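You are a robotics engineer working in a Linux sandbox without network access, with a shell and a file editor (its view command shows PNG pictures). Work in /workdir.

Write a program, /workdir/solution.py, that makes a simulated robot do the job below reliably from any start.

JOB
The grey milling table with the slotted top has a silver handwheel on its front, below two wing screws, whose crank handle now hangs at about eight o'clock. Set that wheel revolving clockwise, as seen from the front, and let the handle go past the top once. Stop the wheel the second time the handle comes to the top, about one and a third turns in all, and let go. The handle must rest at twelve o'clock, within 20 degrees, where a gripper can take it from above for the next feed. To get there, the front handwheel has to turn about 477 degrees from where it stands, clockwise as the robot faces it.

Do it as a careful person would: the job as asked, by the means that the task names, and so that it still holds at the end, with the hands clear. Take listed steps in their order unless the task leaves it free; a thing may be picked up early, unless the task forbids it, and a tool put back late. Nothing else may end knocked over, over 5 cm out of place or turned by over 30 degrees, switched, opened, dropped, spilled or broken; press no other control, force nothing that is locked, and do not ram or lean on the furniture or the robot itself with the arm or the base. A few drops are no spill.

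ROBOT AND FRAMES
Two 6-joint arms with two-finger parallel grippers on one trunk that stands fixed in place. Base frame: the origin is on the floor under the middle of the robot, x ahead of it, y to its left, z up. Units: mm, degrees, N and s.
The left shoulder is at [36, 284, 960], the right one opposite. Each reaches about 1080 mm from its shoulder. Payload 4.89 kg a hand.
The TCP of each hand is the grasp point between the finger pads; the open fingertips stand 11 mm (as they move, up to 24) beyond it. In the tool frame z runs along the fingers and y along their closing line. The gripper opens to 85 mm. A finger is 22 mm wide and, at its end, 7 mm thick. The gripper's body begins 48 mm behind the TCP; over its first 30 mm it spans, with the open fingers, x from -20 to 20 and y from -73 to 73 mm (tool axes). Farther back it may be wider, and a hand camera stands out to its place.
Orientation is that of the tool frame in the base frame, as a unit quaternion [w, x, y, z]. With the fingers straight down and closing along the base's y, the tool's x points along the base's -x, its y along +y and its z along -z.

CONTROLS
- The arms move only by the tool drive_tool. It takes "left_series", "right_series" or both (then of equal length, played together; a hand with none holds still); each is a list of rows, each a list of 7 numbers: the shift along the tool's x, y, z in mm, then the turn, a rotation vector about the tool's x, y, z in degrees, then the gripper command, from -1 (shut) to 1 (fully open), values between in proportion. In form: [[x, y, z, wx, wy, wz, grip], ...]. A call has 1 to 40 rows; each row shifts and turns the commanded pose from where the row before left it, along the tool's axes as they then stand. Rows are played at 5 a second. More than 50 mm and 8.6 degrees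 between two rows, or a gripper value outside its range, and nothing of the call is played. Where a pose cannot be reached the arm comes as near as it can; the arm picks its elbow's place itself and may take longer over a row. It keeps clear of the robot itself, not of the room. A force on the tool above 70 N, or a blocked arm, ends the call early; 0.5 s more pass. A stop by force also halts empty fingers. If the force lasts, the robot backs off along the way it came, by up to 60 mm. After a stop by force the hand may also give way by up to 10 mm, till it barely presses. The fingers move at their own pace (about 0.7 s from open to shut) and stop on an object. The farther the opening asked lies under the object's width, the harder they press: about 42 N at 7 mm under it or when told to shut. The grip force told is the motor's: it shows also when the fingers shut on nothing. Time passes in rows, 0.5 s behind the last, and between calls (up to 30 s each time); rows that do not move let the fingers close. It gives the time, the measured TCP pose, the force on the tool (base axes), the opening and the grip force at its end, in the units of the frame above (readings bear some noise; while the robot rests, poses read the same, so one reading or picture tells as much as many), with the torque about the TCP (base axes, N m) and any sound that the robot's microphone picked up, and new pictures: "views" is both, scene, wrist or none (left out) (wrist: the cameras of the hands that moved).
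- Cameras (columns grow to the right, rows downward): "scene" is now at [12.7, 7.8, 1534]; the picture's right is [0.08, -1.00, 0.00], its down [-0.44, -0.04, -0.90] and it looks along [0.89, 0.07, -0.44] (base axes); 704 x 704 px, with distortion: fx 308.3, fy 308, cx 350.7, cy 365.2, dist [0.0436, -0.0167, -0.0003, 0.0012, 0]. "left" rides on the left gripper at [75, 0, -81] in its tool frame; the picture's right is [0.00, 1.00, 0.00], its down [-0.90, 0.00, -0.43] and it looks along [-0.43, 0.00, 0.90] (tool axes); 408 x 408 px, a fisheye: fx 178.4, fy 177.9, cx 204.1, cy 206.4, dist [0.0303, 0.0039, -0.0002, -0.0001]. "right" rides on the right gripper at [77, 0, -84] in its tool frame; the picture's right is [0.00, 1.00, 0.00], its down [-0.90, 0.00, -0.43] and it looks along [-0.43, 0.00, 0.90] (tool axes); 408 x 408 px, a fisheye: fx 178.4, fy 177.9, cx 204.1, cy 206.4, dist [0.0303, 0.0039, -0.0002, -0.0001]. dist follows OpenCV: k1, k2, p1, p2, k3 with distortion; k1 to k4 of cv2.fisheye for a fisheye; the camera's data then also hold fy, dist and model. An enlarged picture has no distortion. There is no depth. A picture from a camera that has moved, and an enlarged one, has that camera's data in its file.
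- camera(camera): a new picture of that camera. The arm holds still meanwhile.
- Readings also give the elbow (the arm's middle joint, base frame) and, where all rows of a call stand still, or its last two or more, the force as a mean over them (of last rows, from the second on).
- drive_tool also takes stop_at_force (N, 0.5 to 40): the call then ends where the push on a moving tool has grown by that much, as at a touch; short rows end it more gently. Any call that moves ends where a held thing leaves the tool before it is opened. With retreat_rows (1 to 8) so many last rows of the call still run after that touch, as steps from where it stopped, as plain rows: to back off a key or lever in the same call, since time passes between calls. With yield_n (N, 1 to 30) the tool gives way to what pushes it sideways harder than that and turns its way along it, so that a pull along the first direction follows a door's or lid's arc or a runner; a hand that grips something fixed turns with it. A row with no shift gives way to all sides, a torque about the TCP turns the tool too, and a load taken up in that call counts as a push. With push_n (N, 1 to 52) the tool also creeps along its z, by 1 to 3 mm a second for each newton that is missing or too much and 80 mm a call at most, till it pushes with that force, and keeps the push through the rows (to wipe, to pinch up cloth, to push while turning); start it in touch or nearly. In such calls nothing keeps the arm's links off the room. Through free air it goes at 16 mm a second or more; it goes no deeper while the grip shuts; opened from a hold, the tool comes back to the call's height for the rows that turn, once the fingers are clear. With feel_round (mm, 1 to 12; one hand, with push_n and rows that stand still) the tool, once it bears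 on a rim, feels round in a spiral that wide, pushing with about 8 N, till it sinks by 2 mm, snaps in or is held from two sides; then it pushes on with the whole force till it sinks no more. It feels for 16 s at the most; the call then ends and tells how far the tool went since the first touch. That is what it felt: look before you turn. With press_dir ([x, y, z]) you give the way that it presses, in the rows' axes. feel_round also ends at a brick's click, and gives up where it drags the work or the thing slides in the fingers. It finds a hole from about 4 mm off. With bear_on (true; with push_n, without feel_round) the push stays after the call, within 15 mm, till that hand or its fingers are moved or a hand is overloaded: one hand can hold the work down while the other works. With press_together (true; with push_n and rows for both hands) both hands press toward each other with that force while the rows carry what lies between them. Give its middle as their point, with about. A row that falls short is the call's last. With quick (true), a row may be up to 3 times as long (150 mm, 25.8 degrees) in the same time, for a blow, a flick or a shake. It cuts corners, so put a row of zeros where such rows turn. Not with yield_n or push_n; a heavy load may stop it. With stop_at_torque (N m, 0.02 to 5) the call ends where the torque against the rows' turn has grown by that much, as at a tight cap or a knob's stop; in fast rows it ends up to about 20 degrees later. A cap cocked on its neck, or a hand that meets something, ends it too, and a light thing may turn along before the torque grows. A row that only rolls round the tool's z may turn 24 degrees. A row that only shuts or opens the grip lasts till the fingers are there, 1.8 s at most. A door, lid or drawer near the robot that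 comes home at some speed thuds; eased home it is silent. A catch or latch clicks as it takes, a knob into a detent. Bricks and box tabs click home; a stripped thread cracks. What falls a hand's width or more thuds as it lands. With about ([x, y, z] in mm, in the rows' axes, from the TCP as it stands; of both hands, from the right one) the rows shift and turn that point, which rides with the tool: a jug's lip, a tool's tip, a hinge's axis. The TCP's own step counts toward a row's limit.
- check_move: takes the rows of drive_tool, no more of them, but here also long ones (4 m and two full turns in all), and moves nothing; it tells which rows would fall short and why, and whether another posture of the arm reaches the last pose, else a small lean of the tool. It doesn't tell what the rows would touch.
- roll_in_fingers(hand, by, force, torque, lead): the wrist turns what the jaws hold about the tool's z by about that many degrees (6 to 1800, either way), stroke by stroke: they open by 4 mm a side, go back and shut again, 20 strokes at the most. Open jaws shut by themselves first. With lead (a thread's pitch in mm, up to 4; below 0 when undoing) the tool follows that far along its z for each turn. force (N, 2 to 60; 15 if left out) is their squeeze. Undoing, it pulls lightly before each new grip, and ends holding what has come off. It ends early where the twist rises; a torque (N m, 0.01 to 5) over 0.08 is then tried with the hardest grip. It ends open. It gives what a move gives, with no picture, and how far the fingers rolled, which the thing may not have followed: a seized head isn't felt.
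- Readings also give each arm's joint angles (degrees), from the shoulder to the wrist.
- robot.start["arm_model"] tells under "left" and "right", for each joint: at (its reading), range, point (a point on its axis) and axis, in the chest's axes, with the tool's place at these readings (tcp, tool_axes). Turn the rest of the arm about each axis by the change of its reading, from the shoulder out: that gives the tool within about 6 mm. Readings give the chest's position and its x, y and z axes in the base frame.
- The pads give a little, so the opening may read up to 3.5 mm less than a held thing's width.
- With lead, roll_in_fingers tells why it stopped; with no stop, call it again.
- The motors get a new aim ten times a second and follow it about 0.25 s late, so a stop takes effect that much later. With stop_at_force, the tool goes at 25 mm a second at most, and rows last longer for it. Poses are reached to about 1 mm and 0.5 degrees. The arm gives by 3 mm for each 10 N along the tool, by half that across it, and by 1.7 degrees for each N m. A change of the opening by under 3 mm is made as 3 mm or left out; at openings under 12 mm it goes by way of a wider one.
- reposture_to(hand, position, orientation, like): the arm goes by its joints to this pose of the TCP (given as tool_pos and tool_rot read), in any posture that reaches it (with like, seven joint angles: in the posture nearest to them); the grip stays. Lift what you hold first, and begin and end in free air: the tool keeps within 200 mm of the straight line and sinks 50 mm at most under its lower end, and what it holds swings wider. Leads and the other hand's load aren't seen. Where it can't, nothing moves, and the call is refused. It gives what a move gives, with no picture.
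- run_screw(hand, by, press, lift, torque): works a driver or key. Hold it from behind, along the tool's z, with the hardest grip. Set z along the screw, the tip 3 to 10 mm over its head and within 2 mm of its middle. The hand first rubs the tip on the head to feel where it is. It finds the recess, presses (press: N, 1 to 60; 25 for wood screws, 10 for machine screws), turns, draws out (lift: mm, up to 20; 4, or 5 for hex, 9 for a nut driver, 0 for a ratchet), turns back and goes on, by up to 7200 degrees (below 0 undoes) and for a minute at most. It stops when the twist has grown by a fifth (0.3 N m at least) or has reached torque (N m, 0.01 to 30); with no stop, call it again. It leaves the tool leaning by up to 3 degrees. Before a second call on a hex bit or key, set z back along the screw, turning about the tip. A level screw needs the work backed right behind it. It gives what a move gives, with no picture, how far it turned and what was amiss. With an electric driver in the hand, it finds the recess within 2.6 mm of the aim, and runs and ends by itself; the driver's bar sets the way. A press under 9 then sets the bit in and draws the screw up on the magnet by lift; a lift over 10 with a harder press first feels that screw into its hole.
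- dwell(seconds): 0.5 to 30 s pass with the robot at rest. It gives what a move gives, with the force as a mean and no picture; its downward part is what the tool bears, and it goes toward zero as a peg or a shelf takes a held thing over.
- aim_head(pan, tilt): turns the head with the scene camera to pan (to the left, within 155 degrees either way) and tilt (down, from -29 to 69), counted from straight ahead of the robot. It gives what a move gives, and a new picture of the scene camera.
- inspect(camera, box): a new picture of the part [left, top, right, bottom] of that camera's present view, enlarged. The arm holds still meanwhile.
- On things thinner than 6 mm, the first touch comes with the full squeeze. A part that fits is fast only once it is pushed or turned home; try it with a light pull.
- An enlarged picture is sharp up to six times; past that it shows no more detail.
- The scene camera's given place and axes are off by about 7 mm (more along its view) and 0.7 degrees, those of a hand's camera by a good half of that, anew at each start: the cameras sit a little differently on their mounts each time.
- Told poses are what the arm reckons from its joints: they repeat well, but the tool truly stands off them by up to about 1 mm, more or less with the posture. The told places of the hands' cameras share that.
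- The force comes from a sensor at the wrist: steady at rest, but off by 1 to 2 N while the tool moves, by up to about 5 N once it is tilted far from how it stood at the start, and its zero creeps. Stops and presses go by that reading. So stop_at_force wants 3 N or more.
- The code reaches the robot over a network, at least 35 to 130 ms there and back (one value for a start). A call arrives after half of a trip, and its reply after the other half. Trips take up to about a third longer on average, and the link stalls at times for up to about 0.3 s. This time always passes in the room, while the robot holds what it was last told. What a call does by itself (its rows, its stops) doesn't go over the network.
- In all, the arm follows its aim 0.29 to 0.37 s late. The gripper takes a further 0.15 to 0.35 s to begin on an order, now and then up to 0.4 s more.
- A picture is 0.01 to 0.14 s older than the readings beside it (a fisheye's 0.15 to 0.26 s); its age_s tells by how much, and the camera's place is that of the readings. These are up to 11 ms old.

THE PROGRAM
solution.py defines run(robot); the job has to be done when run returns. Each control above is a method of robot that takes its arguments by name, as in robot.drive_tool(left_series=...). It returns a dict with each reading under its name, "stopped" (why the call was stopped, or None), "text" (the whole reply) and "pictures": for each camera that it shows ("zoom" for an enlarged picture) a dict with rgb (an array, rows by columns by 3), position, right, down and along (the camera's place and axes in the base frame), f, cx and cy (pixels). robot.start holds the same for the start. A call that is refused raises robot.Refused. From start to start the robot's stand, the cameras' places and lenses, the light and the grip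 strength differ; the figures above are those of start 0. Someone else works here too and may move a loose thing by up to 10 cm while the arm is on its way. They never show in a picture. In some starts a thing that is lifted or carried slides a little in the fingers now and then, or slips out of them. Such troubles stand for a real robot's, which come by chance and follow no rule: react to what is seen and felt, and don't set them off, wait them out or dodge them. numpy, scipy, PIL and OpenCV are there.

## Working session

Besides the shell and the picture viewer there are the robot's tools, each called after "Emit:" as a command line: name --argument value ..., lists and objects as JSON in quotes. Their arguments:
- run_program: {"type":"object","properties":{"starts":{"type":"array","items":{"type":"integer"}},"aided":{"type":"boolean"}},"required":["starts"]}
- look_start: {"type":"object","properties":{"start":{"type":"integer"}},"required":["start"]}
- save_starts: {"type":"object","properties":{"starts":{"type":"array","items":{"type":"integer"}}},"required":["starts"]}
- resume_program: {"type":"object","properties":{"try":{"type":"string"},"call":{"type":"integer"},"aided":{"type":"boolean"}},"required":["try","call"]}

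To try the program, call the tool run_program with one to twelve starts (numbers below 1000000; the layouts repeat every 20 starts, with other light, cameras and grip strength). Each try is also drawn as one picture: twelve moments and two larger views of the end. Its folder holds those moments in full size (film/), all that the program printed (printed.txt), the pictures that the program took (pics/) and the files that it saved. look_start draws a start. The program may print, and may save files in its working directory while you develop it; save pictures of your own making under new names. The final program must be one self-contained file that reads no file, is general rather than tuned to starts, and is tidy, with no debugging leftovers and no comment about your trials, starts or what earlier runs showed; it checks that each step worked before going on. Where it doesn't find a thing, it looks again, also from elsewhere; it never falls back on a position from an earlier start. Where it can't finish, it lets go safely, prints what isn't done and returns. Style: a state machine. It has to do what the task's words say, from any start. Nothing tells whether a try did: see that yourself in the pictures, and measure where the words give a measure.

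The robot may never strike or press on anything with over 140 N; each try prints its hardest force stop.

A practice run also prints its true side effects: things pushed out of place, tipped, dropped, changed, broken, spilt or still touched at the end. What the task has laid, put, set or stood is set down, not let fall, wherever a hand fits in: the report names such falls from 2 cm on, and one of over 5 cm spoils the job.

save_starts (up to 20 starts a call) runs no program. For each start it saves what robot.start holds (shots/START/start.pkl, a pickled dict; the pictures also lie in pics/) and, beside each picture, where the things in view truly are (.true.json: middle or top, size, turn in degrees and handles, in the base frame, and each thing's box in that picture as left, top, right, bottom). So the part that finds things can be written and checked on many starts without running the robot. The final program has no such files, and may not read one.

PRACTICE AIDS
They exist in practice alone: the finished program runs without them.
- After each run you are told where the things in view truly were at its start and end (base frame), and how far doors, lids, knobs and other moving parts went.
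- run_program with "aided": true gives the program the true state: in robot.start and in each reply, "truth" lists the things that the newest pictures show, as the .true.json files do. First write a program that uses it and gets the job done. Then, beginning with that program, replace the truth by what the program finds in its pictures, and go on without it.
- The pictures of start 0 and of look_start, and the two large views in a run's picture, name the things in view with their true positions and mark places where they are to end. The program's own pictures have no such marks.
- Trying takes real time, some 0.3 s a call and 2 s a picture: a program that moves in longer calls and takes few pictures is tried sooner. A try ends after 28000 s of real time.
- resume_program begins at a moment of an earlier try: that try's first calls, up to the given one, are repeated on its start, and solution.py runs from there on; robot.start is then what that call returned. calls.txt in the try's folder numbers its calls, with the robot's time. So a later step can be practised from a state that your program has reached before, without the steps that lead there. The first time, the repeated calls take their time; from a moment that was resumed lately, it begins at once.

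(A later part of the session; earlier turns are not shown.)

Emit:
run_program --starts '[1000,1001,1002,1003,1004,1005,1006,1007,1008,1009,1010,1011]' --aided false

```text
start 1000: the program ran to its end; ended at 68 s after 30 calls; force stops 0; side effects: none; picture: runs/011_start1000/film.png
truly, at the start (base frame, mm): front handwheel middle [797.0, -139.0, 946.0], turned to -0.1 degrees (shut 0.0, open 360.0); short clamp bolt middle [792.0, 266.0, 891.0], turned 77.0 degrees; flange nut middle [789.0, 250.0, 890.0], turned 77.0 degrees; short bolt's clamp plate middle [810.0, 281.0, 892.0], slid to 11.0 (shut 0.0, open 66.0); digital caliper middle [811.0, 203.0, 884.0], turned -156.0 degrees; small plastic bag middle [856.0, 391.0, 883.0]; large brass washer middle [871.0, 344.0, 881.0], turned -90.0 degrees; caliper slider middle [886.0, 225.0, 889.0], slid to 0.0 (shut 0.0, open 150.0); pink grinding wheel middle [921.0, 429.0, 940.0], turned to -0.0 degrees (shut 0.0, open 360.0); spanner middle [928.0, 284.0, 884.0], turned -22.0 degrees; flange nut middle [870.0, 148.0, 895.0], turned -70.0 degrees; grinder switch middle [836.0, 525.0, 905.0], turned to -12.0 degrees (shut -12.0, open 12.0); long bolt's clamp plate middle [880.0, 151.0, 898.0], slid to 31.5 (shut 0.0, open 76.0); long clamp bolt middle [877.0, 150.0, 896.0], turned -70.0 degrees; abrasive disc middle [924.0, 354.0, 885.0], turned -90.0 degrees; spanner middle [946.0, 311.0, 884.0], turned -14.0 degrees
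truly, at the end (base frame, mm): front handwheel middle [797.0, -139.0, 946.0], turned to 474.5 degrees (shut 0.0, open 360.0); front handwheel grip middle [754.0, -140.0, 978.0], turned to 473.0 degrees (shut 0.0, open 360.0); short clamp bolt middle [792.0, 266.0, 891.0], turned 77.0 degrees; flange nut middle [789.0, 250.0, 890.0], turned 77.0 degrees; short bolt's clamp plate middle [810.0, 281.0, 892.0], slid to 11.0 (shut 0.0, open 66.0)
truly, parts that move: front handwheel turns from 0 (shut) to 360 (open) degrees: -0.1 at the start, -0.1 to 474.5 on the way, 474.5 at the end; short bolt's clamp plate slides from 0 (shut) to 66 (open) mm: 11 at the start, 11 to 11 on the way, 11 at the end; caliper slider slides from 0 (shut) to 150 (open) mm: 0 at the start, 0 to 0 on the way, 0 at the end; pink grinding wheel turns from 0 (shut) to 360 (open) degrees: -0 at the start, -0 to -0 on the way, -0 at the end; grinder switch turns from -12 (shut) to 12 (open) degrees: -12 at the start, -12 to -12 on the way, -12 at the end; long bolt's clamp plate slides from 0 (shut) to 76 (open) mm: 31.5 at the start, 31.5 to 32.1 on the way, 32.1 at the end; front handwheel grip turns from 0 (shut) to 360 (open) degrees: 0 at the start, -0.7 to 473.6 on the way, 473 at the end; right wing screw turns from 0 (shut) to 180 (open) degrees: 0 at the start, 0 to 0 on the way, 0 at the end
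Done: the wheel turned 473 degrees clockwise; its handle rests +2 degrees from twelve o'clock.

start 1001: the program ran to its end; ended at 67 s after 30 calls; force stops 0; side effects: none; picture: runs/011_start1001/film.png
truly, at the start (base frame, mm): front handwheel middle [747.0, -89.0, 946.0], turned to -0.1 degrees (shut 0.0, open 360.0); front handwheel grip middle [704.0, -58.0, 934.0], turned to 0.0 degrees (shut 0.0, open 360.0); short clamp bolt middle [742.0, 316.0, 891.0], turned 77.0 degrees; flange nut middle [739.0, 300.0, 890.0], turned 77.0 degrees; short bolt's clamp plate middle [760.0, 331.0, 892.0], slid to 11.0 (shut 0.0, open 66.0); right wing screw middle [813.0, -141.0, 981.0], turned to 0.0 degrees (shut 0.0, open 180.0); digital caliper middle [761.0, 253.0, 884.0], turned -156.0 degrees; small plastic bag middle [806.0, 441.0, 883.0]; left wing screw middle [813.0, -50.0, 981.0], turned to 0.0 degrees (shut 0.0, open 180.0); large brass washer middle [821.0, 394.0, 881.0], turned -90.0 degrees; caliper slider middle [836.0, 275.0, 889.0], slid to 0.0 (shut 0.0, open 150.0); pink grinding wheel middle [871.0, 479.0, 940.0], turned to -0.0 degrees (shut 0.0, open 360.0); spanner middle [878.0, 334.0, 884.0], turned -22.0 degrees; flange nut middle [820.0, 198.0, 895.0], turned -70.0 degrees; long bolt's clamp plate middle [830.0, 201.0, 898.0], slid to 31.5 (shut 0.0, open 76.0); grinder switch middle [786.0, 575.0, 905.0], turned to -12.0 degrees (shut -12.0, open 12.0)
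truly, at the end (base frame, mm): front handwheel middle [747.0, -89.0, 946.0], turned to 471.3 degrees (shut 0.0, open 360.0); short clamp bolt middle [742.0, 316.0, 891.0], turned 77.0 degrees; flange nut middle [739.0, 300.0, 890.0], turned 77.0 degrees; short bolt's clamp plate middle [760.0, 331.0, 892.0], slid to 11.0 (shut 0.0, open 66.0); front handwheel grip middle [704.0, -88.0, 979.0], turned to 470.7 degrees (shut 0.0, open 360.0); digital caliper middle [761.0, 253.0, 884.0], turned -156.0 degrees; small plastic bag middle [806.0, 441.0, 883.0]; small engine muffler middle [715.0, -632.0, 903.0], turned -118.0 degrees; large brass washer middle [821.0, 394.0, 881.0], turned -90.0 degrees; grinder switch middle [786.0, 575.0, 905.0], turned to -12.0 degrees (shut -12.0, open 12.0)
truly, parts that move: front handwheel turns from 0 (shut) to 360 (open) degrees: -0.1 at the start, -0.1 to 471.3 on the way, 471.3 at the end; front handwheel grip turns from 0 (shut) to 360 (open) degrees: 0 at the start, -0.5 to 470.7 on the way, 470.7 at the end; short bolt's clamp plate slides from 0 (shut) to 66 (open) mm: 11 at the start, 11 to 11 on the way, 11 at the end; right wing screw turns from 0 (shut) to 180 (open) degrees: 0 at the start, 0 to 0 on the way, 0 at the end; left wing screw turns from 0 (shut) to 180 (open) degrees: 0 at the start, 0 to 0 on the way, 0 at the end; caliper slider slides from 0 (shut) to 150 (open) mm: 0 at the start, 0 to 0 on the way, 0 at the end; pink grinding wheel turns from 0 (shut) to 360 (open) degrees: -0 at the start, -0 to -0 on the way, -0 at the end; long bolt's clamp plate slides from 0 (shut) to 76 (open) mm: 31.5 at the start, 31.5 to 32 on the way, 32 at the end
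Done: the wheel turned 471 degrees clockwise; its handle rests -1 degrees from twelve o'clock.

start 1002: the program ran to its end; ended at 70 s after 30 calls; force stops 0; side effects: none; picture: runs/011_start1002/film.png
truly, at the start (base frame, mm): front handwheel middle [797.0, -89.0, 946.0], turned to -0.1 degrees (shut 0.0, open 360.0); flange nut middle [789.0, 300.0, 890.0], turned 77.0 degrees; short clamp bolt middle [792.0, 316.0, 891.0], turned 77.0 degrees; short bolt's clamp plate middle [810.0, 331.0, 892.0], slid to 11.0 (shut 0.0, open 66.0); digital caliper middle [811.0, 253.0, 884.0], turned -156.0 degrees; caliper slider middle [886.0, 275.0, 889.0], slid to 0.0 (shut 0.0, open 150.0); flange nut middle [870.0, 198.0, 895.0], turned -70.0 degrees; long bolt's clamp plate middle [880.0, 201.0, 898.0], slid to 31.5 (shut 0.0, open 76.0); large brass washer middle [871.0, 394.0, 881.0], turned -90.0 degrees; long clamp bolt middle [877.0, 200.0, 896.0], turned -70.0 degrees; small plastic bag middle [856.0, 441.0, 883.0]; spanner middle [928.0, 334.0, 884.0], turned -22.0 degrees; front handwheel grip middle [754.0, -58.0, 934.0], turned to 0.0 degrees (shut 0.0, open 360.0); long-nose pliers middle [966.0, 317.0, 893.0], turned -22.0 degrees; abrasive disc middle [924.0, 404.0, 885.0], turned -90.0 degrees; spanner middle [946.0, 361.0, 884.0], turned -14.0 degrees
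truly, at the end (base frame, mm): front handwheel middle [797.0, -89.0, 946.0], turned to 471.6 degrees (shut 0.0, open 360.0); short clamp bolt middle [792.0, 316.0, 891.0], turned 77.0 degrees; flange nut middle [789.0, 300.0, 890.0], turned 77.0 degrees; short bolt's clamp plate middle [810.0, 331.0, 892.0], slid to 11.0 (shut 0.0, open 66.0); front handwheel grip middle [754.0, -89.0, 979.0], turned to 468.3 degrees (shut 0.0, open 360.0)
truly, parts that move: front handwheel turns from 0 (shut) to 360 (open) degrees: -0.1 at the start, -0.1 to 471.6 on the way, 471.6 at the end; short bolt's clamp plate slides from 0 (shut) to 66 (open) mm: 11 at the start, 11 to 11 on the way, 11 at the end; caliper slider slides from 0 (shut) to 150 (open) mm: 0 at the start, 0 to 0 on the way, 0 at the end; long bolt's clamp plate slides from 0 (shut) to 76 (open) mm: 31.5 at the start, 31.5 to 32.1 on the way, 32.1 at the end; front handwheel grip turns from 0 (shut) to 360 (open) degrees: 0 at the start, -2.5 to 468.3 on the way, 468.3 at the end; right wing screw turns from 0 (shut) to 180 (open) degrees: 0 at the start, 0 to 0 on the way, 0 at the end; left wing screw turns from 0 (shut) to 180 (open) degrees: 0 at the start, 0 to 0 on the way, 0 at the end; slotted table slides from -95 (shut) to 115 (open) mm: -0 at the start, -0 to -0 on the way, -0 at the end
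Done: the wheel turned 470 degrees clockwise; its handle rests -1 degrees from twelve o'clock.

start 1003: the program ran to its end; ended at 69 s after 30 calls; force stops 0; side effects: none; picture: runs/011_start1003/film.png
truly, at the start (base frame, mm): front handwheel middle [797.0, -139.0, 946.0], turned to -0.1 degrees (shut 0.0, open 360.0); right wing screw middle [863.0, -191.0, 981.0], turned to 0.0 degrees (shut 0.0, open 180.0); front handwheel grip middle [754.0, -108.0, 934.0], turned to 0.0 degrees (shut 0.0, open 360.0); flange nut middle [789.0, 250.0, 890.0], turned 77.0 degrees; end handwheel middle [964.0, -428.0, 989.0], turned to 0.0 degrees (shut 0.0, open 360.0); short clamp bolt middle [792.0, 266.0, 891.0], turned 77.0 degrees; long board middle [887.0, -196.0, 897.0], turned -90.0 degrees; short bolt's clamp plate middle [810.0, 281.0, 892.0], slid to 11.0 (shut 0.0, open 66.0); left wing screw middle [863.0, -100.0, 981.0], turned to 0.0 degrees (shut 0.0, open 180.0); digital caliper middle [811.0, 203.0, 884.0], turned -156.0 degrees; end handwheel grip middle [982.0, -472.0, 962.0], turned to -0.0 degrees (shut 0.0, open 360.0); slotted table middle [965.0, -162.0, 995.0], slid to -0.0 (shut -95.0, open 115.0); small engine muffler middle [765.0, -682.0, 903.0], turned -118.0 degrees; flange nut middle [870.0, 148.0, 895.0], turned -70.0 degrees; saddle middle [964.0, -145.0, 966.0], slid to -0.0 (shut -25.0, open 75.0); cross slide table middle [943.0, -145.0, 940.0], turned -90.0 degrees
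truly, at the end (base frame, mm): front handwheel middle [797.0, -139.0, 946.0], turned to 473.0 degrees (shut 0.0, open 360.0); front handwheel grip middle [754.0, -140.0, 979.0], turned to 467.7 degrees (shut 0.0, open 360.0); short clamp bolt middle [792.0, 266.0, 891.0], turned 77.0 degrees; flange nut middle [789.0, 250.0, 890.0], turned 77.0 degrees; short bolt's clamp plate middle [810.0, 281.0, 892.0], slid to 11.0 (shut 0.0, open 66.0)
truly, parts that move: front handwheel turns from 0 (shut) to 360 (open) degrees: -0.1 at the start, -0.1 to 473 on the way, 473 at the end; right wing screw turns from 0 (shut) to 180 (open) degrees: 0 at the start, 0 to 0 on the way, 0 at the end; front handwheel grip turns from 0 (shut) to 360 (open) degrees: 0 at the start, -4.3 to 467.8 on the way, 467.7 at the end; end handwheel turns from 0 (shut) to 360 (open) degrees: 0 at the start, 0 to 0 on the way, 0 at the end; short bolt's clamp plate slides from 0 (shut) to 66 (open) mm: 11 at the start, 11 to 11 on the way, 11 at the end; left wing screw turns from 0 (shut) to 180 (open) degrees: 0 at the start, 0 to 0 on the way, 0 at the end; end handwheel grip turns from 0 (shut) to 360 (open) degrees: -0 at the start, -0 to -0 on the way, -0 at the end; slotted table slides from -95 (shut) to 115 (open) mm: -0 at the start, -0 to -0 on the way, -0 at the end
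Done: the wheel turned 472 degrees clockwise; its handle rests +0 degrees from twelve o'clock.

start 1004: the program ran to its end; ended at 67 s after 30 calls; force stops 0; side effects: none; picture: runs/011_start1004/film.png
truly, at the start (base frame, mm): front handwheel middle [747.0, -89.0, 946.0], turned to -0.1 degrees (shut 0.0, open 360.0); flange nut middle [739.0, 300.0, 890.0], turned 77.0 degrees; short clamp bolt middle [742.0, 316.0, 891.0], turned 77.0 degrees; short bolt's clamp plate middle [760.0, 331.0, 892.0], slid to 11.0 (shut 0.0, open 66.0); front handwheel grip middle [704.0, -58.0, 934.0], turned to 0.0 degrees (shut 0.0, open 360.0); digital caliper middle [761.0, 253.0, 884.0], turned -156.0 degrees; caliper slider middle [836.0, 275.0, 889.0], slid to 0.0 (shut 0.0, open 150.0); flange nut middle [820.0, 198.0, 895.0], turned -70.0 degrees; long bolt's clamp plate middle [830.0, 201.0, 898.0], slid to 31.5 (shut 0.0, open 76.0); large brass washer middle [821.0, 394.0, 881.0], turned -90.0 degrees; long clamp bolt middle [827.0, 200.0, 896.0], turned -70.0 degrees; small plastic bag middle [806.0, 441.0, 883.0]; right wing screw middle [813.0, -141.0, 981.0], turned to 0.0 degrees (shut 0.0, open 180.0); spanner middle [878.0, 334.0, 884.0], turned -22.0 degrees; long-nose pliers middle [916.0, 317.0, 893.0], turned -22.0 degrees; pink grinding wheel middle [871.0, 479.0, 940.0], turned to -0.0 degrees (shut 0.0, open 360.0)
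truly, at the end (base frame, mm): front handwheel middle [747.0, -89.0, 946.0], turned to 471.6 degrees (shut 0.0, open 360.0); short clamp bolt middle [742.0, 316.0, 891.0], turned 77.0 degrees; flange nut middle [739.0, 300.0, 890.0], turned 77.0 degrees; short bolt's clamp plate middle [760.0, 331.0, 892.0], slid to 11.0 (shut 0.0, open 66.0); front handwheel grip middle [704.0, -89.0, 979.0], turned to 470.7 degrees (shut 0.0, open 360.0); digital caliper middle [761.0, 253.0, 884.0], turned -156.0 degrees; small plastic bag middle [806.0, 441.0, 883.0]; small engine muffler middle [715.0, -632.0, 903.0], turned -118.0 degrees; large brass washer middle [821.0, 394.0, 881.0], turned -90.0 degrees; grinder switch middle [786.0, 575.0, 905.0], turned to -12.0 degrees (shut -12.0, open 12.0)
truly, parts that move: front handwheel turns from 0 (shut) to 360 (open) degrees: -0.1 at the start, -0.1 to 471.6 on the way, 471.6 at the end; short bolt's clamp plate slides from 0 (shut) to 66 (open) mm: 11 at the start, 11 to 11 on the way, 11 at the end; front handwheel grip turns from 0 (shut) to 360 (open) degrees: 0 at the start, -1.3 to 470.7 on the way, 470.7 at the end; caliper slider slides from 0 (shut) to 150 (open) mm: 0 at the start, 0 to 0 on the way, 0 at the end; long bolt's clamp plate slides from 0 (shut) to 76 (open) mm: 31.5 at the start, 31.5 to 32 on the way, 32 at the end; right wing screw turns from 0 (shut) to 180 (open) degrees: 0 at the start, 0 to 0 on the way, 0 at the end; pink grinding wheel turns from 0 (shut) to 360 (open) degrees: -0 at the start, -0 to -0 on the way, -0 at the end; left wing screw turns from 0 (shut) to 180 (open) degrees: 0 at the start, 0 to 0 on the way, 0 at the end
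Done: the wheel turned 471 degrees clockwise; its handle rests -1 degrees from twelve o'clock.

start 1005: the program ran to its end; ended at 67 s after 30 calls; force stops 0; side effects: none; picture: runs/011_start1005/film.png
truly, at the start (base frame, mm): front handwheel middle [797.0, -89.0, 946.0], turned to -0.1 degrees (shut 0.0, open 360.0); front handwheel grip middle [754.0, -58.0, 934.0], turned to 0.0 degrees (shut 0.0, open 360.0); flange nut middle [789.0, 300.0, 890.0], turned 77.0 degrees; short clamp bolt middle [792.0, 316.0, 891.0], turned 77.0 degrees; short bolt's clamp plate middle [810.0, 332.0, 892.0], slid to 11.0 (shut 0.0, open 66.0); digital caliper middle [811.0, 253.0, 884.0], turned -156.0 degrees; right wing screw middle [864.0, -141.0, 981.0], turned to 0.0 degrees (shut 0.0, open 180.0); left wing screw middle [864.0, -50.0, 981.0], turned to 0.0 degrees (shut 0.0, open 180.0); flange nut middle [870.0, 198.0, 895.0], turned -70.0 degrees; caliper slider middle [886.0, 275.0, 889.0], slid to 0.0 (shut 0.0, open 150.0); small plastic bag middle [856.0, 441.0, 883.0]; long bolt's clamp plate middle [880.0, 201.0, 898.0], slid to 31.5 (shut 0.0, open 76.0); long clamp bolt middle [877.0, 200.0, 896.0], turned -70.0 degrees; long board middle [888.0, -146.0, 897.0], turned -90.0 degrees; spanner middle [928.0, 334.0, 884.0], turned -22.0 degrees; pink grinding wheel middle [921.0, 479.0, 940.0], turned to -0.0 degrees (shut 0.0, open 360.0)
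truly, at the end (base frame, mm): front handwheel middle [797.0, -88.0, 946.0], turned to 472.1 degrees (shut 0.0, open 360.0); short clamp bolt middle [792.0, 316.0, 891.0], turned 77.0 degrees; flange nut middle [789.0, 300.0, 890.0], turned 77.0 degrees; short bolt's clamp plate middle [810.0, 332.0, 892.0], slid to 11.0 (shut 0.0, open 66.0); front handwheel grip middle [754.0, -89.0, 979.0], turned to 470.2 degrees (shut 0.0, open 360.0)
truly, parts that move: front handwheel turns from 0 (shut) to 360 (open) degrees: -0.1 at the start, -0.1 to 472.1 on the way, 472.1 at the end; front handwheel grip turns from 0 (shut) to 360 (open) degrees: 0 at the start, -1 to 470.8 on the way, 470.2 at the end; short bolt's clamp plate slides from 0 (shut) to 66 (open) mm: 11 at the start, 11 to 11 on the way, 11 at the end; right wing screw turns from 0 (shut) to 180 (open) degrees: 0 at the start, 0 to 0 on the way, 0 at the end; left wing screw turns from 0 (shut) to 180 (open) degrees: 0 at the start, 0 to 0 on the way, 0 at the end; caliper slider slides from 0 (shut) to 150 (open) mm: 0 at the start, 0 to 0 on the way, 0 at the end; long bolt's clamp plate slides from 0 (shut) to 76 (open) mm: 31.5 at the start, 31.5 to 32 on the way, 32 at the end; pink grinding wheel turns from 0 (shut) to 360 (open) degrees: -0 at the start, -0 to -0 on the way, -0 at the end
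Done: the wheel turned 472 degrees clockwise; its handle rests +0 degrees from twelve o'clock.

start 1006: the program ran to its end; ended at 69 s after 30 calls; force stops 0; side effects: none; picture: runs/011_start1006/film.png
truly, at the start (base frame, mm): front handwheel middle [797.0, -139.0, 946.0], turned to -0.1 degrees (shut 0.0, open 360.0); flange nut middle [789.0, 250.0, 890.0], turned 77.0 degrees; short clamp bolt middle [792.0, 266.0, 891.0], turned 77.0 degrees; short bolt's clamp plate middle [810.0, 281.0, 892.0], slid to 11.0 (shut 0.0, open 66.0); right wing screw middle [863.0, -191.0, 981.0], turned to 0.0 degrees (shut 0.0, open 180.0); front handwheel grip middle [754.0, -108.0, 934.0], turned to 0.0 degrees (shut 0.0, open 360.0); digital caliper middle [811.0, 203.0, 884.0], turned -156.0 degrees; end handwheel middle [964.0, -428.0, 989.0], turned to 0.0 degrees (shut 0.0, open 360.0); left wing screw middle [863.0, -100.0, 981.0], turned to 0.0 degrees (shut 0.0, open 180.0); long board middle [887.0, -196.0, 897.0], turned -90.0 degrees; flange nut middle [870.0, 148.0, 895.0], turned -70.0 degrees; small plastic bag middle [856.0, 391.0, 883.0]; caliper slider middle [886.0, 225.0, 889.0], slid to 0.0 (shut 0.0, open 150.0); long bolt's clamp plate middle [880.0, 151.0, 898.0], slid to 31.5 (shut 0.0, open 76.0); long clamp bolt middle [877.0, 150.0, 896.0], turned -70.0 degrees; end handwheel grip middle [982.0, -472.0, 962.0], turned to -0.0 degrees (shut 0.0, open 360.0)
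truly, at the end (base frame, mm): front handwheel middle [797.0, -139.0, 946.0], turned to 474.5 degrees (shut 0.0, open 360.0); front handwheel grip middle [754.0, -140.0, 978.0], turned to 467.9 degrees (shut 0.0, open 360.0); short clamp bolt middle [792.0, 266.0, 891.0], turned 77.0 degrees; flange nut middle [789.0, 250.0, 890.0], turned 77.0 degrees; short bolt's clamp plate middle [810.0, 281.0, 892.0], slid to 11.0 (shut 0.0, open 66.0)
truly, parts that move: front handwheel turns from 0 (shut) to 360 (open) degrees: -0.1 at the start, -0.1 to 474.5 on the way, 474.5 at the end; short bolt's clamp plate slides from 0 (shut) to 66 (open) mm: 11 at the start, 11 to 11 on the way, 11 at the end; right wing screw turns from 0 (shut) to 180 (open) degrees: 0 at the start, 0 to 0 on the way, 0 at the end; front handwheel grip turns from 0 (shut) to 360 (open) degrees: 0 at the start, -4.6 to 468.3 on the way, 467.9 at the end; end handwheel turns from 0 (shut) to 360 (open) degrees: 0 at the start, 0 to 0 on the way, 0 at the end; left wing screw turns from 0 (shut) to 180 (open) degrees: 0 at the start, 0 to 0 on the way, 0 at the end; caliper slider slides from 0 (shut) to 150 (open) mm: 0 at the start, 0 to 0 on the way, 0 at the end; long bolt's clamp plate slides from 0 (shut) to 76 (open) mm: 31.5 at the start, 31.5 to 32.1 on the way, 32.1 at the end
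Done: the wheel turned 473 degrees clockwise; its handle rests +2 degrees from twelve o'clock.

start 1007: the program ran to its end; ended at 68 s after 30 calls; force stops 0; side effects: none; picture: runs/011_start1007/film.png
truly, at the start (base frame, mm): front handwheel middle [747.0, -89.0, 946.0], turned to -0.1 degrees (shut 0.0, open 360.0); front handwheel grip middle [704.0, -58.0, 934.0], turned to 0.0 degrees (shut 0.0, open 360.0); flange nut middle [739.0, 300.0, 890.0], turned 77.0 degrees; short clamp bolt middle [742.0, 316.0, 891.0], turned 77.0 degrees; right wing screw middle [813.0, -141.0, 981.0], turned to 0.0 degrees (shut 0.0, open 180.0); short bolt's clamp plate middle [760.0, 331.0, 892.0], slid to 11.0 (shut 0.0, open 66.0); digital caliper middle [761.0, 253.0, 884.0], turned -156.0 degrees; left wing screw middle [813.0, -50.0, 981.0], turned to 0.0 degrees (shut 0.0, open 180.0); flange nut middle [820.0, 198.0, 895.0], turned -70.0 degrees; long bolt's clamp plate middle [830.0, 201.0, 898.0], slid to 31.5 (shut 0.0, open 76.0); long board middle [837.0, -146.0, 897.0], turned -90.0 degrees; long clamp bolt middle [827.0, 200.0, 896.0], turned -70.0 degrees; caliper slider middle [836.0, 275.0, 889.0], slid to 0.0 (shut 0.0, open 150.0); large brass washer middle [821.0, 394.0, 881.0], turned -90.0 degrees; small plastic bag middle [806.0, 441.0, 883.0]
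truly, at the end (base frame, mm): front handwheel middle [747.0, -89.0, 946.0], turned to 472.6 degrees (shut 0.0, open 360.0); short clamp bolt middle [742.0, 316.0, 891.0], turned 77.0 degrees; flange nut middle [739.0, 300.0, 890.0], turned 77.0 degrees; short bolt's clamp plate middle [760.0, 331.0, 892.0], slid to 11.0 (shut 0.0, open 66.0); front handwheel grip middle [704.0, -89.0, 979.0], turned to 469.5 degrees (shut 0.0, open 360.0); digital caliper middle [761.0, 253.0, 884.0], turned -156.0 degrees; small plastic bag middle [806.0, 441.0, 883.0]; small engine muffler middle [715.0, -632.0, 903.0], turned -118.0 degrees; large brass washer middle [821.0, 394.0, 881.0], turned -90.0 degrees; grinder switch middle [786.0, 575.0, 905.0], turned to -12.0 degrees (shut -12.0, open 12.0)
truly, parts that move: front handwheel turns from 0 (shut) to 360 (open) degrees: -0.1 at the start, -0.1 to 472.6 on the way, 472.6 at the end; front handwheel grip turns from 0 (shut) to 360 (open) degrees: 0 at the start, -2.1 to 469.5 on the way, 469.5 at the end; right wing screw turns from 0 (shut) to 180 (open) degrees: 0 at the start, 0 to 0 on the way, 0 at the end; short bolt's clamp plate slides from 0 (shut) to 66 (open) mm: 11 at the start, 11 to 11 on the way, 11 at the end; left wing screw turns from 0 (shut) to 180 (open) degrees: 0 at the start, 0 to 0 on the way, 0 at the end; long bolt's clamp plate slides from 0 (shut) to 76 (open) mm: 31.5 at the start, 31.5 to 32 on the way, 32 at the end; caliper slider slides from 0 (shut) to 150 (open) mm: 0 at the start, 0 to 0 on the way, 0 at the end; grinder switch turns from -12 (shut) to 12 (open) degrees: -12 at the start, -12 to -12 on the way, -12 at the end
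Done: the wheel turned 472 degrees clockwise; its handle rests +1 degrees from twelve o'clock.

start 1008: the program ran to its end; ended at 68 s after 30 calls; force stops 0; side effects: none; picture: runs/011_start1008/film.png
truly, at the start (base frame, mm): front handwheel middle [797.0, -89.0, 946.0], turned to -0.1 degrees (shut 0.0, open 360.0); flange nut middle [789.0, 300.0, 890.0], turned 77.0 degrees; short clamp bolt middle [792.0, 316.0, 891.0], turned 77.0 degrees; short bolt's clamp plate middle [810.0, 331.0, 892.0], slid to 11.0 (shut 0.0, open 66.0); digital caliper middle [811.0, 253.0, 884.0], turned -156.0 degrees; caliper slider middle [886.0, 275.0, 889.0], slid to 0.0 (shut 0.0, open 150.0); small plastic bag middle [856.0, 441.0, 883.0]; large brass washer middle [871.0, 394.0, 881.0], turned -90.0 degrees; flange nut middle [870.0, 198.0, 895.0], turned -70.0 degrees; long bolt's clamp plate middle [880.0, 201.0, 898.0], slid to 31.5 (shut 0.0, open 76.0); front handwheel grip middle [754.0, -58.0, 934.0], turned to 0.0 degrees (shut 0.0, open 360.0); long clamp bolt middle [877.0, 200.0, 896.0], turned -70.0 degrees; right wing screw middle [863.0, -141.0, 981.0], turned to 0.0 degrees (shut 0.0, open 180.0); spanner middle [928.0, 334.0, 884.0], turned -22.0 degrees; pink grinding wheel middle [921.0, 479.0, 940.0], turned to -0.0 degrees (shut 0.0, open 360.0); abrasive disc middle [924.0, 404.0, 885.0], turned -90.0 degrees
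truly, at the end (base frame, mm): front handwheel middle [797.0, -89.0, 946.0], turned to 472.4 degrees (shut 0.0, open 360.0); short clamp bolt middle [792.0, 316.0, 891.0], turned 77.0 degrees; flange nut middle [789.0, 300.0, 890.0], turned 77.0 degrees; short bolt's clamp plate middle [810.0, 331.0, 892.0], slid to 11.0 (shut 0.0, open 66.0); front handwheel grip middle [754.0, -89.0, 979.0], turned to 469.8 degrees (shut 0.0, open 360.0)
truly, parts that move: front handwheel turns from 0 (shut) to 360 (open) degrees: -0.1 at the start, -0.1 to 472.4 on the way, 472.4 at the end; short bolt's clamp plate slides from 0 (shut) to 66 (open) mm: 11 at the start, 11 to 11 on the way, 11 at the end; caliper slider slides from 0 (shut) to 150 (open) mm: 0 at the start, 0 to 0 on the way, 0 at the end; long bolt's clamp plate slides from 0 (shut) to 76 (open) mm: 31.5 at the start, 31.5 to 32 on the way, 32 at the end; front handwheel grip turns from 0 (shut) to 360 (open) degrees: 0 at the start, -2.1 to 469.8 on the way, 469.8 at the end; right wing screw turns from 0 (shut) to 180 (open) degrees: 0 at the start, 0 to 0 on the way, 0 at the end; pink grinding wheel turns from 0 (shut) to 360 (open) degrees: -0 at the start, -0 to -0 on the way, -0 at the end; left wing screw turns from 0 (shut) to 180 (open) degrees: 0 at the start, 0 to 0 on the way, 0 at the end
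Done: the wheel turned 472 degrees clockwise; its handle rests +0 degrees from twelve o'clock.

start 1009: the program ran to its end; ended at 67 s after 30 calls; force stops 0; side effects: none; picture: runs/011_start1009/film.png
truly, at the start (base frame, mm): front handwheel middle [797.0, -139.0, 946.0], turned to -0.1 degrees (shut 0.0, open 360.0); right wing screw middle [864.0, -191.0, 981.0], turned to 0.0 degrees (shut 0.0, open 180.0); front handwheel grip middle [754.0, -108.0, 934.0], turned to 0.0 degrees (shut 0.0, open 360.0); flange nut middle [789.0, 250.0, 890.0], turned 77.0 degrees; left wing screw middle [864.0, -100.0, 981.0], turned to 0.0 degrees (shut 0.0, open 180.0); short clamp bolt middle [792.0, 266.0, 891.0], turned 77.0 degrees; end handwheel middle [965.0, -428.0, 989.0], turned to 0.0 degrees (shut 0.0, open 360.0); long board middle [888.0, -196.0, 897.0], turned -90.0 degrees; short bolt's clamp plate middle [810.0, 282.0, 892.0], slid to 11.0 (shut 0.0, open 66.0); digital caliper middle [811.0, 203.0, 884.0], turned -156.0 degrees; slotted table middle [965.0, -161.0, 995.0], slid to -0.0 (shut -95.0, open 115.0); small engine muffler middle [765.0, -682.0, 903.0], turned -118.0 degrees; end handwheel grip middle [983.0, -471.0, 962.0], turned to -0.0 degrees (shut 0.0, open 360.0); saddle middle [964.0, -144.0, 966.0], slid to -0.0 (shut -25.0, open 75.0); flange nut middle [870.0, 148.0, 895.0], turned -70.0 degrees; cross slide table middle [943.0, -145.0, 940.0], turned -90.0 degrees
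truly, at the end (base frame, mm): front handwheel middle [797.0, -139.0, 946.0], turned to 474.0 degrees (shut 0.0, open 360.0); front handwheel grip middle [754.0, -140.0, 979.0], turned to 464.4 degrees (shut 0.0, open 360.0); short clamp bolt middle [792.0, 266.0, 891.0], turned 77.0 degrees; flange nut middle [789.0, 250.0, 890.0], turned 77.0 degrees; short bolt's clamp plate middle [810.0, 282.0, 892.0], slid to 11.0 (shut 0.0, open 66.0)
truly, parts that move: front handwheel turns from 0 (shut) to 360 (open) degrees: -0.1 at the start, -0.1 to 474 on the way, 474 at the end; right wing screw turns from 0 (shut) to 180 (open) degrees: 0 at the start, 0 to 0 on the way, 0 at the end; front handwheel grip turns from 0 (shut) to 360 (open) degrees: 0 at the start, -7.2 to 464.7 on the way, 464.4 at the end; left wing screw turns from 0 (shut) to 180 (open) degrees: 0 at the start, 0 to 0 on the way, 0 at the end; end handwheel turns from 0 (shut) to 360 (open) degrees: 0 at the start, 0 to 0 on the way, 0 at the end; short bolt's clamp plate slides from 0 (shut) to 66 (open) mm: 11 at the start, 11 to 11 on the way, 11 at the end; slotted table slides from -95 (shut) to 115 (open) mm: -0 at the start, -0 to -0 on the way, -0 at the end; end handwheel grip turns from 0 (shut) to 360 (open) degrees: -0 at the start, -0 to -0 on the way, -0 at the end
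Done: the wheel turned 473 degrees clockwise; its handle rests +2 degrees from twelve o'clock.

start 1010: the program ran to its end; ended at 70 s after 30 calls; force stops 0; side effects: none; picture: runs/011_start1010/film.png
truly, at the start (base frame, mm): front handwheel middle [747.0, -89.0, 946.0], turned to -0.1 degrees (shut 0.0, open 360.0); front handwheel grip middle [704.0, -58.0, 934.0], turned to 0.0 degrees (shut 0.0, open 360.0); left wing screw middle [813.0, -50.0, 981.0], turned to 0.0 degrees (shut 0.0, open 180.0); long board middle [837.0, -146.0, 897.0], turned -90.0 degrees; flange nut middle [739.0, 300.0, 890.0], turned 77.0 degrees; short clamp bolt middle [742.0, 316.0, 891.0], turned 77.0 degrees; digital caliper middle [761.0, 253.0, 884.0], turned -156.0 degrees; short bolt's clamp plate middle [760.0, 331.0, 892.0], slid to 11.0 (shut 0.0, open 66.0); slotted table middle [915.0, -112.0, 995.0], slid to -0.0 (shut -95.0, open 115.0); cross slide table middle [893.0, -95.0, 940.0], turned -90.0 degrees; saddle middle [914.0, -95.0, 966.0], slid to -0.0 (shut -25.0, open 75.0); flange nut middle [820.0, 198.0, 895.0], turned -70.0 degrees; long bolt's clamp plate middle [830.0, 201.0, 898.0], slid to 31.5 (shut 0.0, open 76.0); long clamp bolt middle [827.0, 200.0, 896.0], turned -70.0 degrees; caliper slider middle [836.0, 275.0, 889.0], slid to 0.0 (shut 0.0, open 150.0); mitred board middle [925.0, -68.0, 897.0], turned -90.0 degrees
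truly, at the end (base frame, mm): front handwheel middle [747.0, -89.0, 946.0], turned to 471.9 degrees (shut 0.0, open 360.0); short clamp bolt middle [742.0, 316.0, 891.0], turned 77.0 degrees; flange nut middle [739.0, 300.0, 890.0], turned 77.0 degrees; short bolt's clamp plate middle [760.0, 331.0, 892.0], slid to 11.0 (shut 0.0, open 66.0); front handwheel grip middle [704.0, -89.0, 979.0], turned to 465.4 degrees (shut 0.0, open 360.0); digital caliper middle [761.0, 253.0, 884.0], turned -156.0 degrees; small plastic bag middle [806.0, 441.0, 883.0]; small engine muffler middle [715.0, -632.0, 903.0], turned -118.0 degrees; grinder switch middle [786.0, 575.0, 905.0], turned to -12.0 degrees (shut -12.0, open 12.0)
truly, parts that move: front handwheel turns from 0 (shut) to 360 (open) degrees: -0.1 at the start, -0.1 to 471.9 on the way, 471.9 at the end; front handwheel grip turns from 0 (shut) to 360 (open) degrees: 0 at the start, -4.9 to 465.5 on the way, 465.4 at the end; left wing screw turns from 0 (shut) to 180 (open) degrees: 0 at the start, 0 to 0 on the way, 0 at the end; short bolt's clamp plate slides from 0 (shut) to 66 (open) mm: 11 at the start, 11 to 11 on the way, 11 at the end; slotted table slides from -95 (shut) to 115 (open) mm: -0 at the start, -0 to -0 on the way, -0 at the end; saddle slides from -25 (shut) to 75 (open) mm: -0 at the start, -0 to 3.9 on the way, 3.9 at the end; long bolt's clamp plate slides from 0 (shut) to 76 (open) mm: 31.5 at the start, 31.5 to 32.1 on the way, 32.1 at the end; caliper slider slides from 0 (shut) to 150 (open) mm: 0 at the start, 0 to 0 on the way, 0 at the end
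Done: the wheel turned 472 degrees clockwise; its handle rests +0 degrees from twelve o'clock.

start 1011: the program ran to its end; ended at 69 s after 30 calls; force stops 0; side effects: none; picture: runs/011_start1011/film.png
truly, at the start (base frame, mm): front handwheel middle [797.0, -89.0, 946.0], turned to -0.1 degrees (shut 0.0, open 360.0); flange nut middle [789.0, 300.0, 890.0], turned 77.0 degrees; short clamp bolt middle [792.0, 316.0, 891.0], turned 77.0 degrees; short bolt's clamp plate middle [810.0, 331.0, 892.0], slid to 11.0 (shut 0.0, open 66.0); front handwheel grip middle [754.0, -58.0, 934.0], turned to 0.0 degrees (shut 0.0, open 360.0); digital caliper middle [811.0, 253.0, 884.0], turned -156.0 degrees; small plastic bag middle [856.0, 441.0, 883.0]; large brass washer middle [871.0, 394.0, 881.0], turned -90.0 degrees; caliper slider middle [886.0, 275.0, 889.0], slid to 0.0 (shut 0.0, open 150.0); flange nut middle [870.0, 198.0, 895.0], turned -70.0 degrees; right wing screw middle [863.0, -141.0, 981.0], turned to 0.0 degrees (shut 0.0, open 180.0); long bolt's clamp plate middle [880.0, 201.0, 898.0], slid to 31.5 (shut 0.0, open 76.0); long clamp bolt middle [877.0, 200.0, 896.0], turned -70.0 degrees; spanner middle [928.0, 334.0, 884.0], turned -22.0 degrees; pink grinding wheel middle [921.0, 479.0, 940.0], turned to -0.0 degrees (shut 0.0, open 360.0); left wing screw middle [863.0, -50.0, 981.0], turned to 0.0 degrees (shut 0.0, open 180.0)
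truly, at the end (base frame, mm): front handwheel middle [797.0, -89.0, 946.0], turned to 472.7 degrees (shut 0.0, open 360.0); short clamp bolt middle [792.0, 316.0, 891.0], turned 77.0 degrees; flange nut middle [789.0, 300.0, 890.0], turned 77.0 degrees; short bolt's clamp plate middle [810.0, 331.0, 892.0], slid to 11.0 (shut 0.0, open 66.0); front handwheel grip middle [754.0, -89.0, 979.0], turned to 469.7 degrees (shut 0.0, open 360.0)
truly, parts that move: front handwheel turns from 0 (shut) to 360 (open) degrees: -0.1 at the start, -0.1 to 472.7 on the way, 472.7 at the end; short bolt's clamp plate slides from 0 (shut) to 66 (open) mm: 11 at the start, 11 to 11 on the way, 11 at the end; front handwheel grip turns from 0 (shut) to 360 (open) degrees: 0 at the start, -1.9 to 470.1 on the way, 469.7 at the end; caliper slider slides from 0 (shut) to 150 (open) mm: 0 at the start, 0 to 0 on the way, 0 at the end; right wing screw turns from 0 (shut) to 180 (open) degrees: 0 at the start, 0 to 0 on the way, 0 at the end; long bolt's clamp plate slides from 0 (shut) to 76 (open) mm: 31.5 at the start, 31.5 to 32 on the way, 32 at the end; pink grinding wheel turns from 0 (shut) to 360 (open) degrees: -0 at the start, -0 to -0 on the way, -0 at the end; left wing screw turns from 0 (shut) to 180 (open) degrees: 0 at the start, 0 to 0 on the way, 0 at the end
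Done: the wheel turned 473 degrees clockwise; its handle rests +1 degrees from twelve o'clock.
```

View /workdir/runs/011_start1000/film.png

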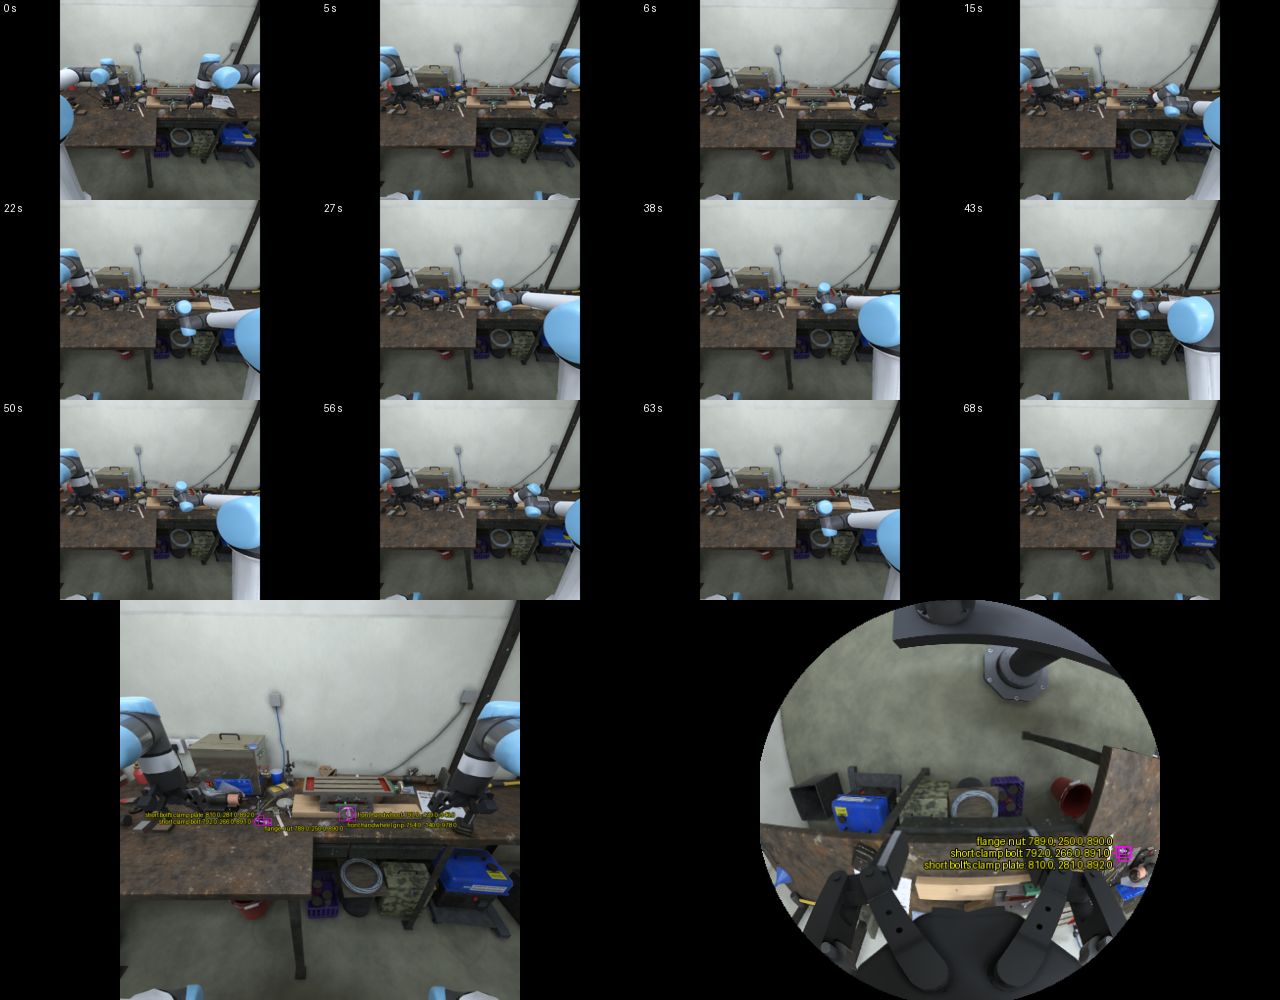

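```bash
cd /workdir && cmp dev/main.py solution.py && echo same; ls runs/011_start1010 runs/011_start1010/pics runs/011_start1010/film; cat runs/011_start1010/calls.txt | cut -c1-150; grep -n "open(\|pickle\|truth" solution.py; python3 -m pyflakes solution.py 2>&1 | head
```

```text
same
runs/011_start1010:
calls.txt
film
film.png
pics
printed.txt
solution.py

runs/011_start1010/film:
00_0s.png
01_6s.png
02_7s.png
03_16s.png
04_23s.png
05_28s.png
06_39s.png
07_47s.png
08_54s.png
09_62s.png
10_70s.png
11_70s.png

runs/011_start1010/pics:
000_left.json
000_left.png
000_right.json
000_right.png
000_scene.json
000_scene.png
004_scene.json
004_scene.png
005_zoom.json
005_zoom.png
007_zoom.json
007_zoom.png
010_zoom.json
010_zoom.png
012_zoom.json
012_zoom.png
015_zoom.json
015_zoom.png
017_zoom.json
017_zoom.png
033_zoom.json
033_zoom.png
036_zoom.json
036_zoom.png
038_zoom.json
038_zoom.png
1 2.6 s drive_tool
2 5.6 s drive_tool
3 6.8 s aim_head
4 6.9 s inspect
5 11.3 s drive_tool
6 11.4 s inspect
7 15.7 s drive_tool
8 15.8 s inspect
9 19.5 s drive_tool
10 19.6 s inspect
11 22.6 s drive_tool
12 22.7 s inspect
13 25.7 s drive_tool
14 25.8 s inspect
15 27.9 s drive_tool
16 32.2 s drive_tool
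17 34.0 s drive_tool
18 39.3 s drive_tool
19 43.3 s drive_tool
20 47.3 s drive_tool
21 51.3 s drive_tool
22 53.7 s drive_tool
23 56.3 s drive_tool
24 58.5 s drive_tool
25 58.6 s inspect
26 62.4 s drive_tool
27 62.4 s inspect
28 65.5 s drive_tool
29 65.6 s inspect
30 69.9 s drive_tool
python3.13: No module named pyflakes
```

```bash
cd /workdir && python3 - <<'EOF'
import glob
from PIL import Image, ImageDraw
dirs=sorted(glob.glob('runs/011_start*'))
S=210
sheet=Image.new('RGB',(S*6,S*4))
for i,d in enumerate(dirs):
    z=sorted(glob.glob(d+'/pics/*_zoom.png'))
    for k,f in enumerate((z[4],z[-1])):
        im=Image.open(f).convert('RGB').resize((S,S))
        ImageDraw.Draw(im).text((4,4),d[-4:]+(' before',' after')[k],fill=(255,255,0))
        sheet.paste(im,((i%6)*S,((i//6)*2+k)*S))
sheet.save('dev/before_after.png')
EOF
```

```text
(no output)
```

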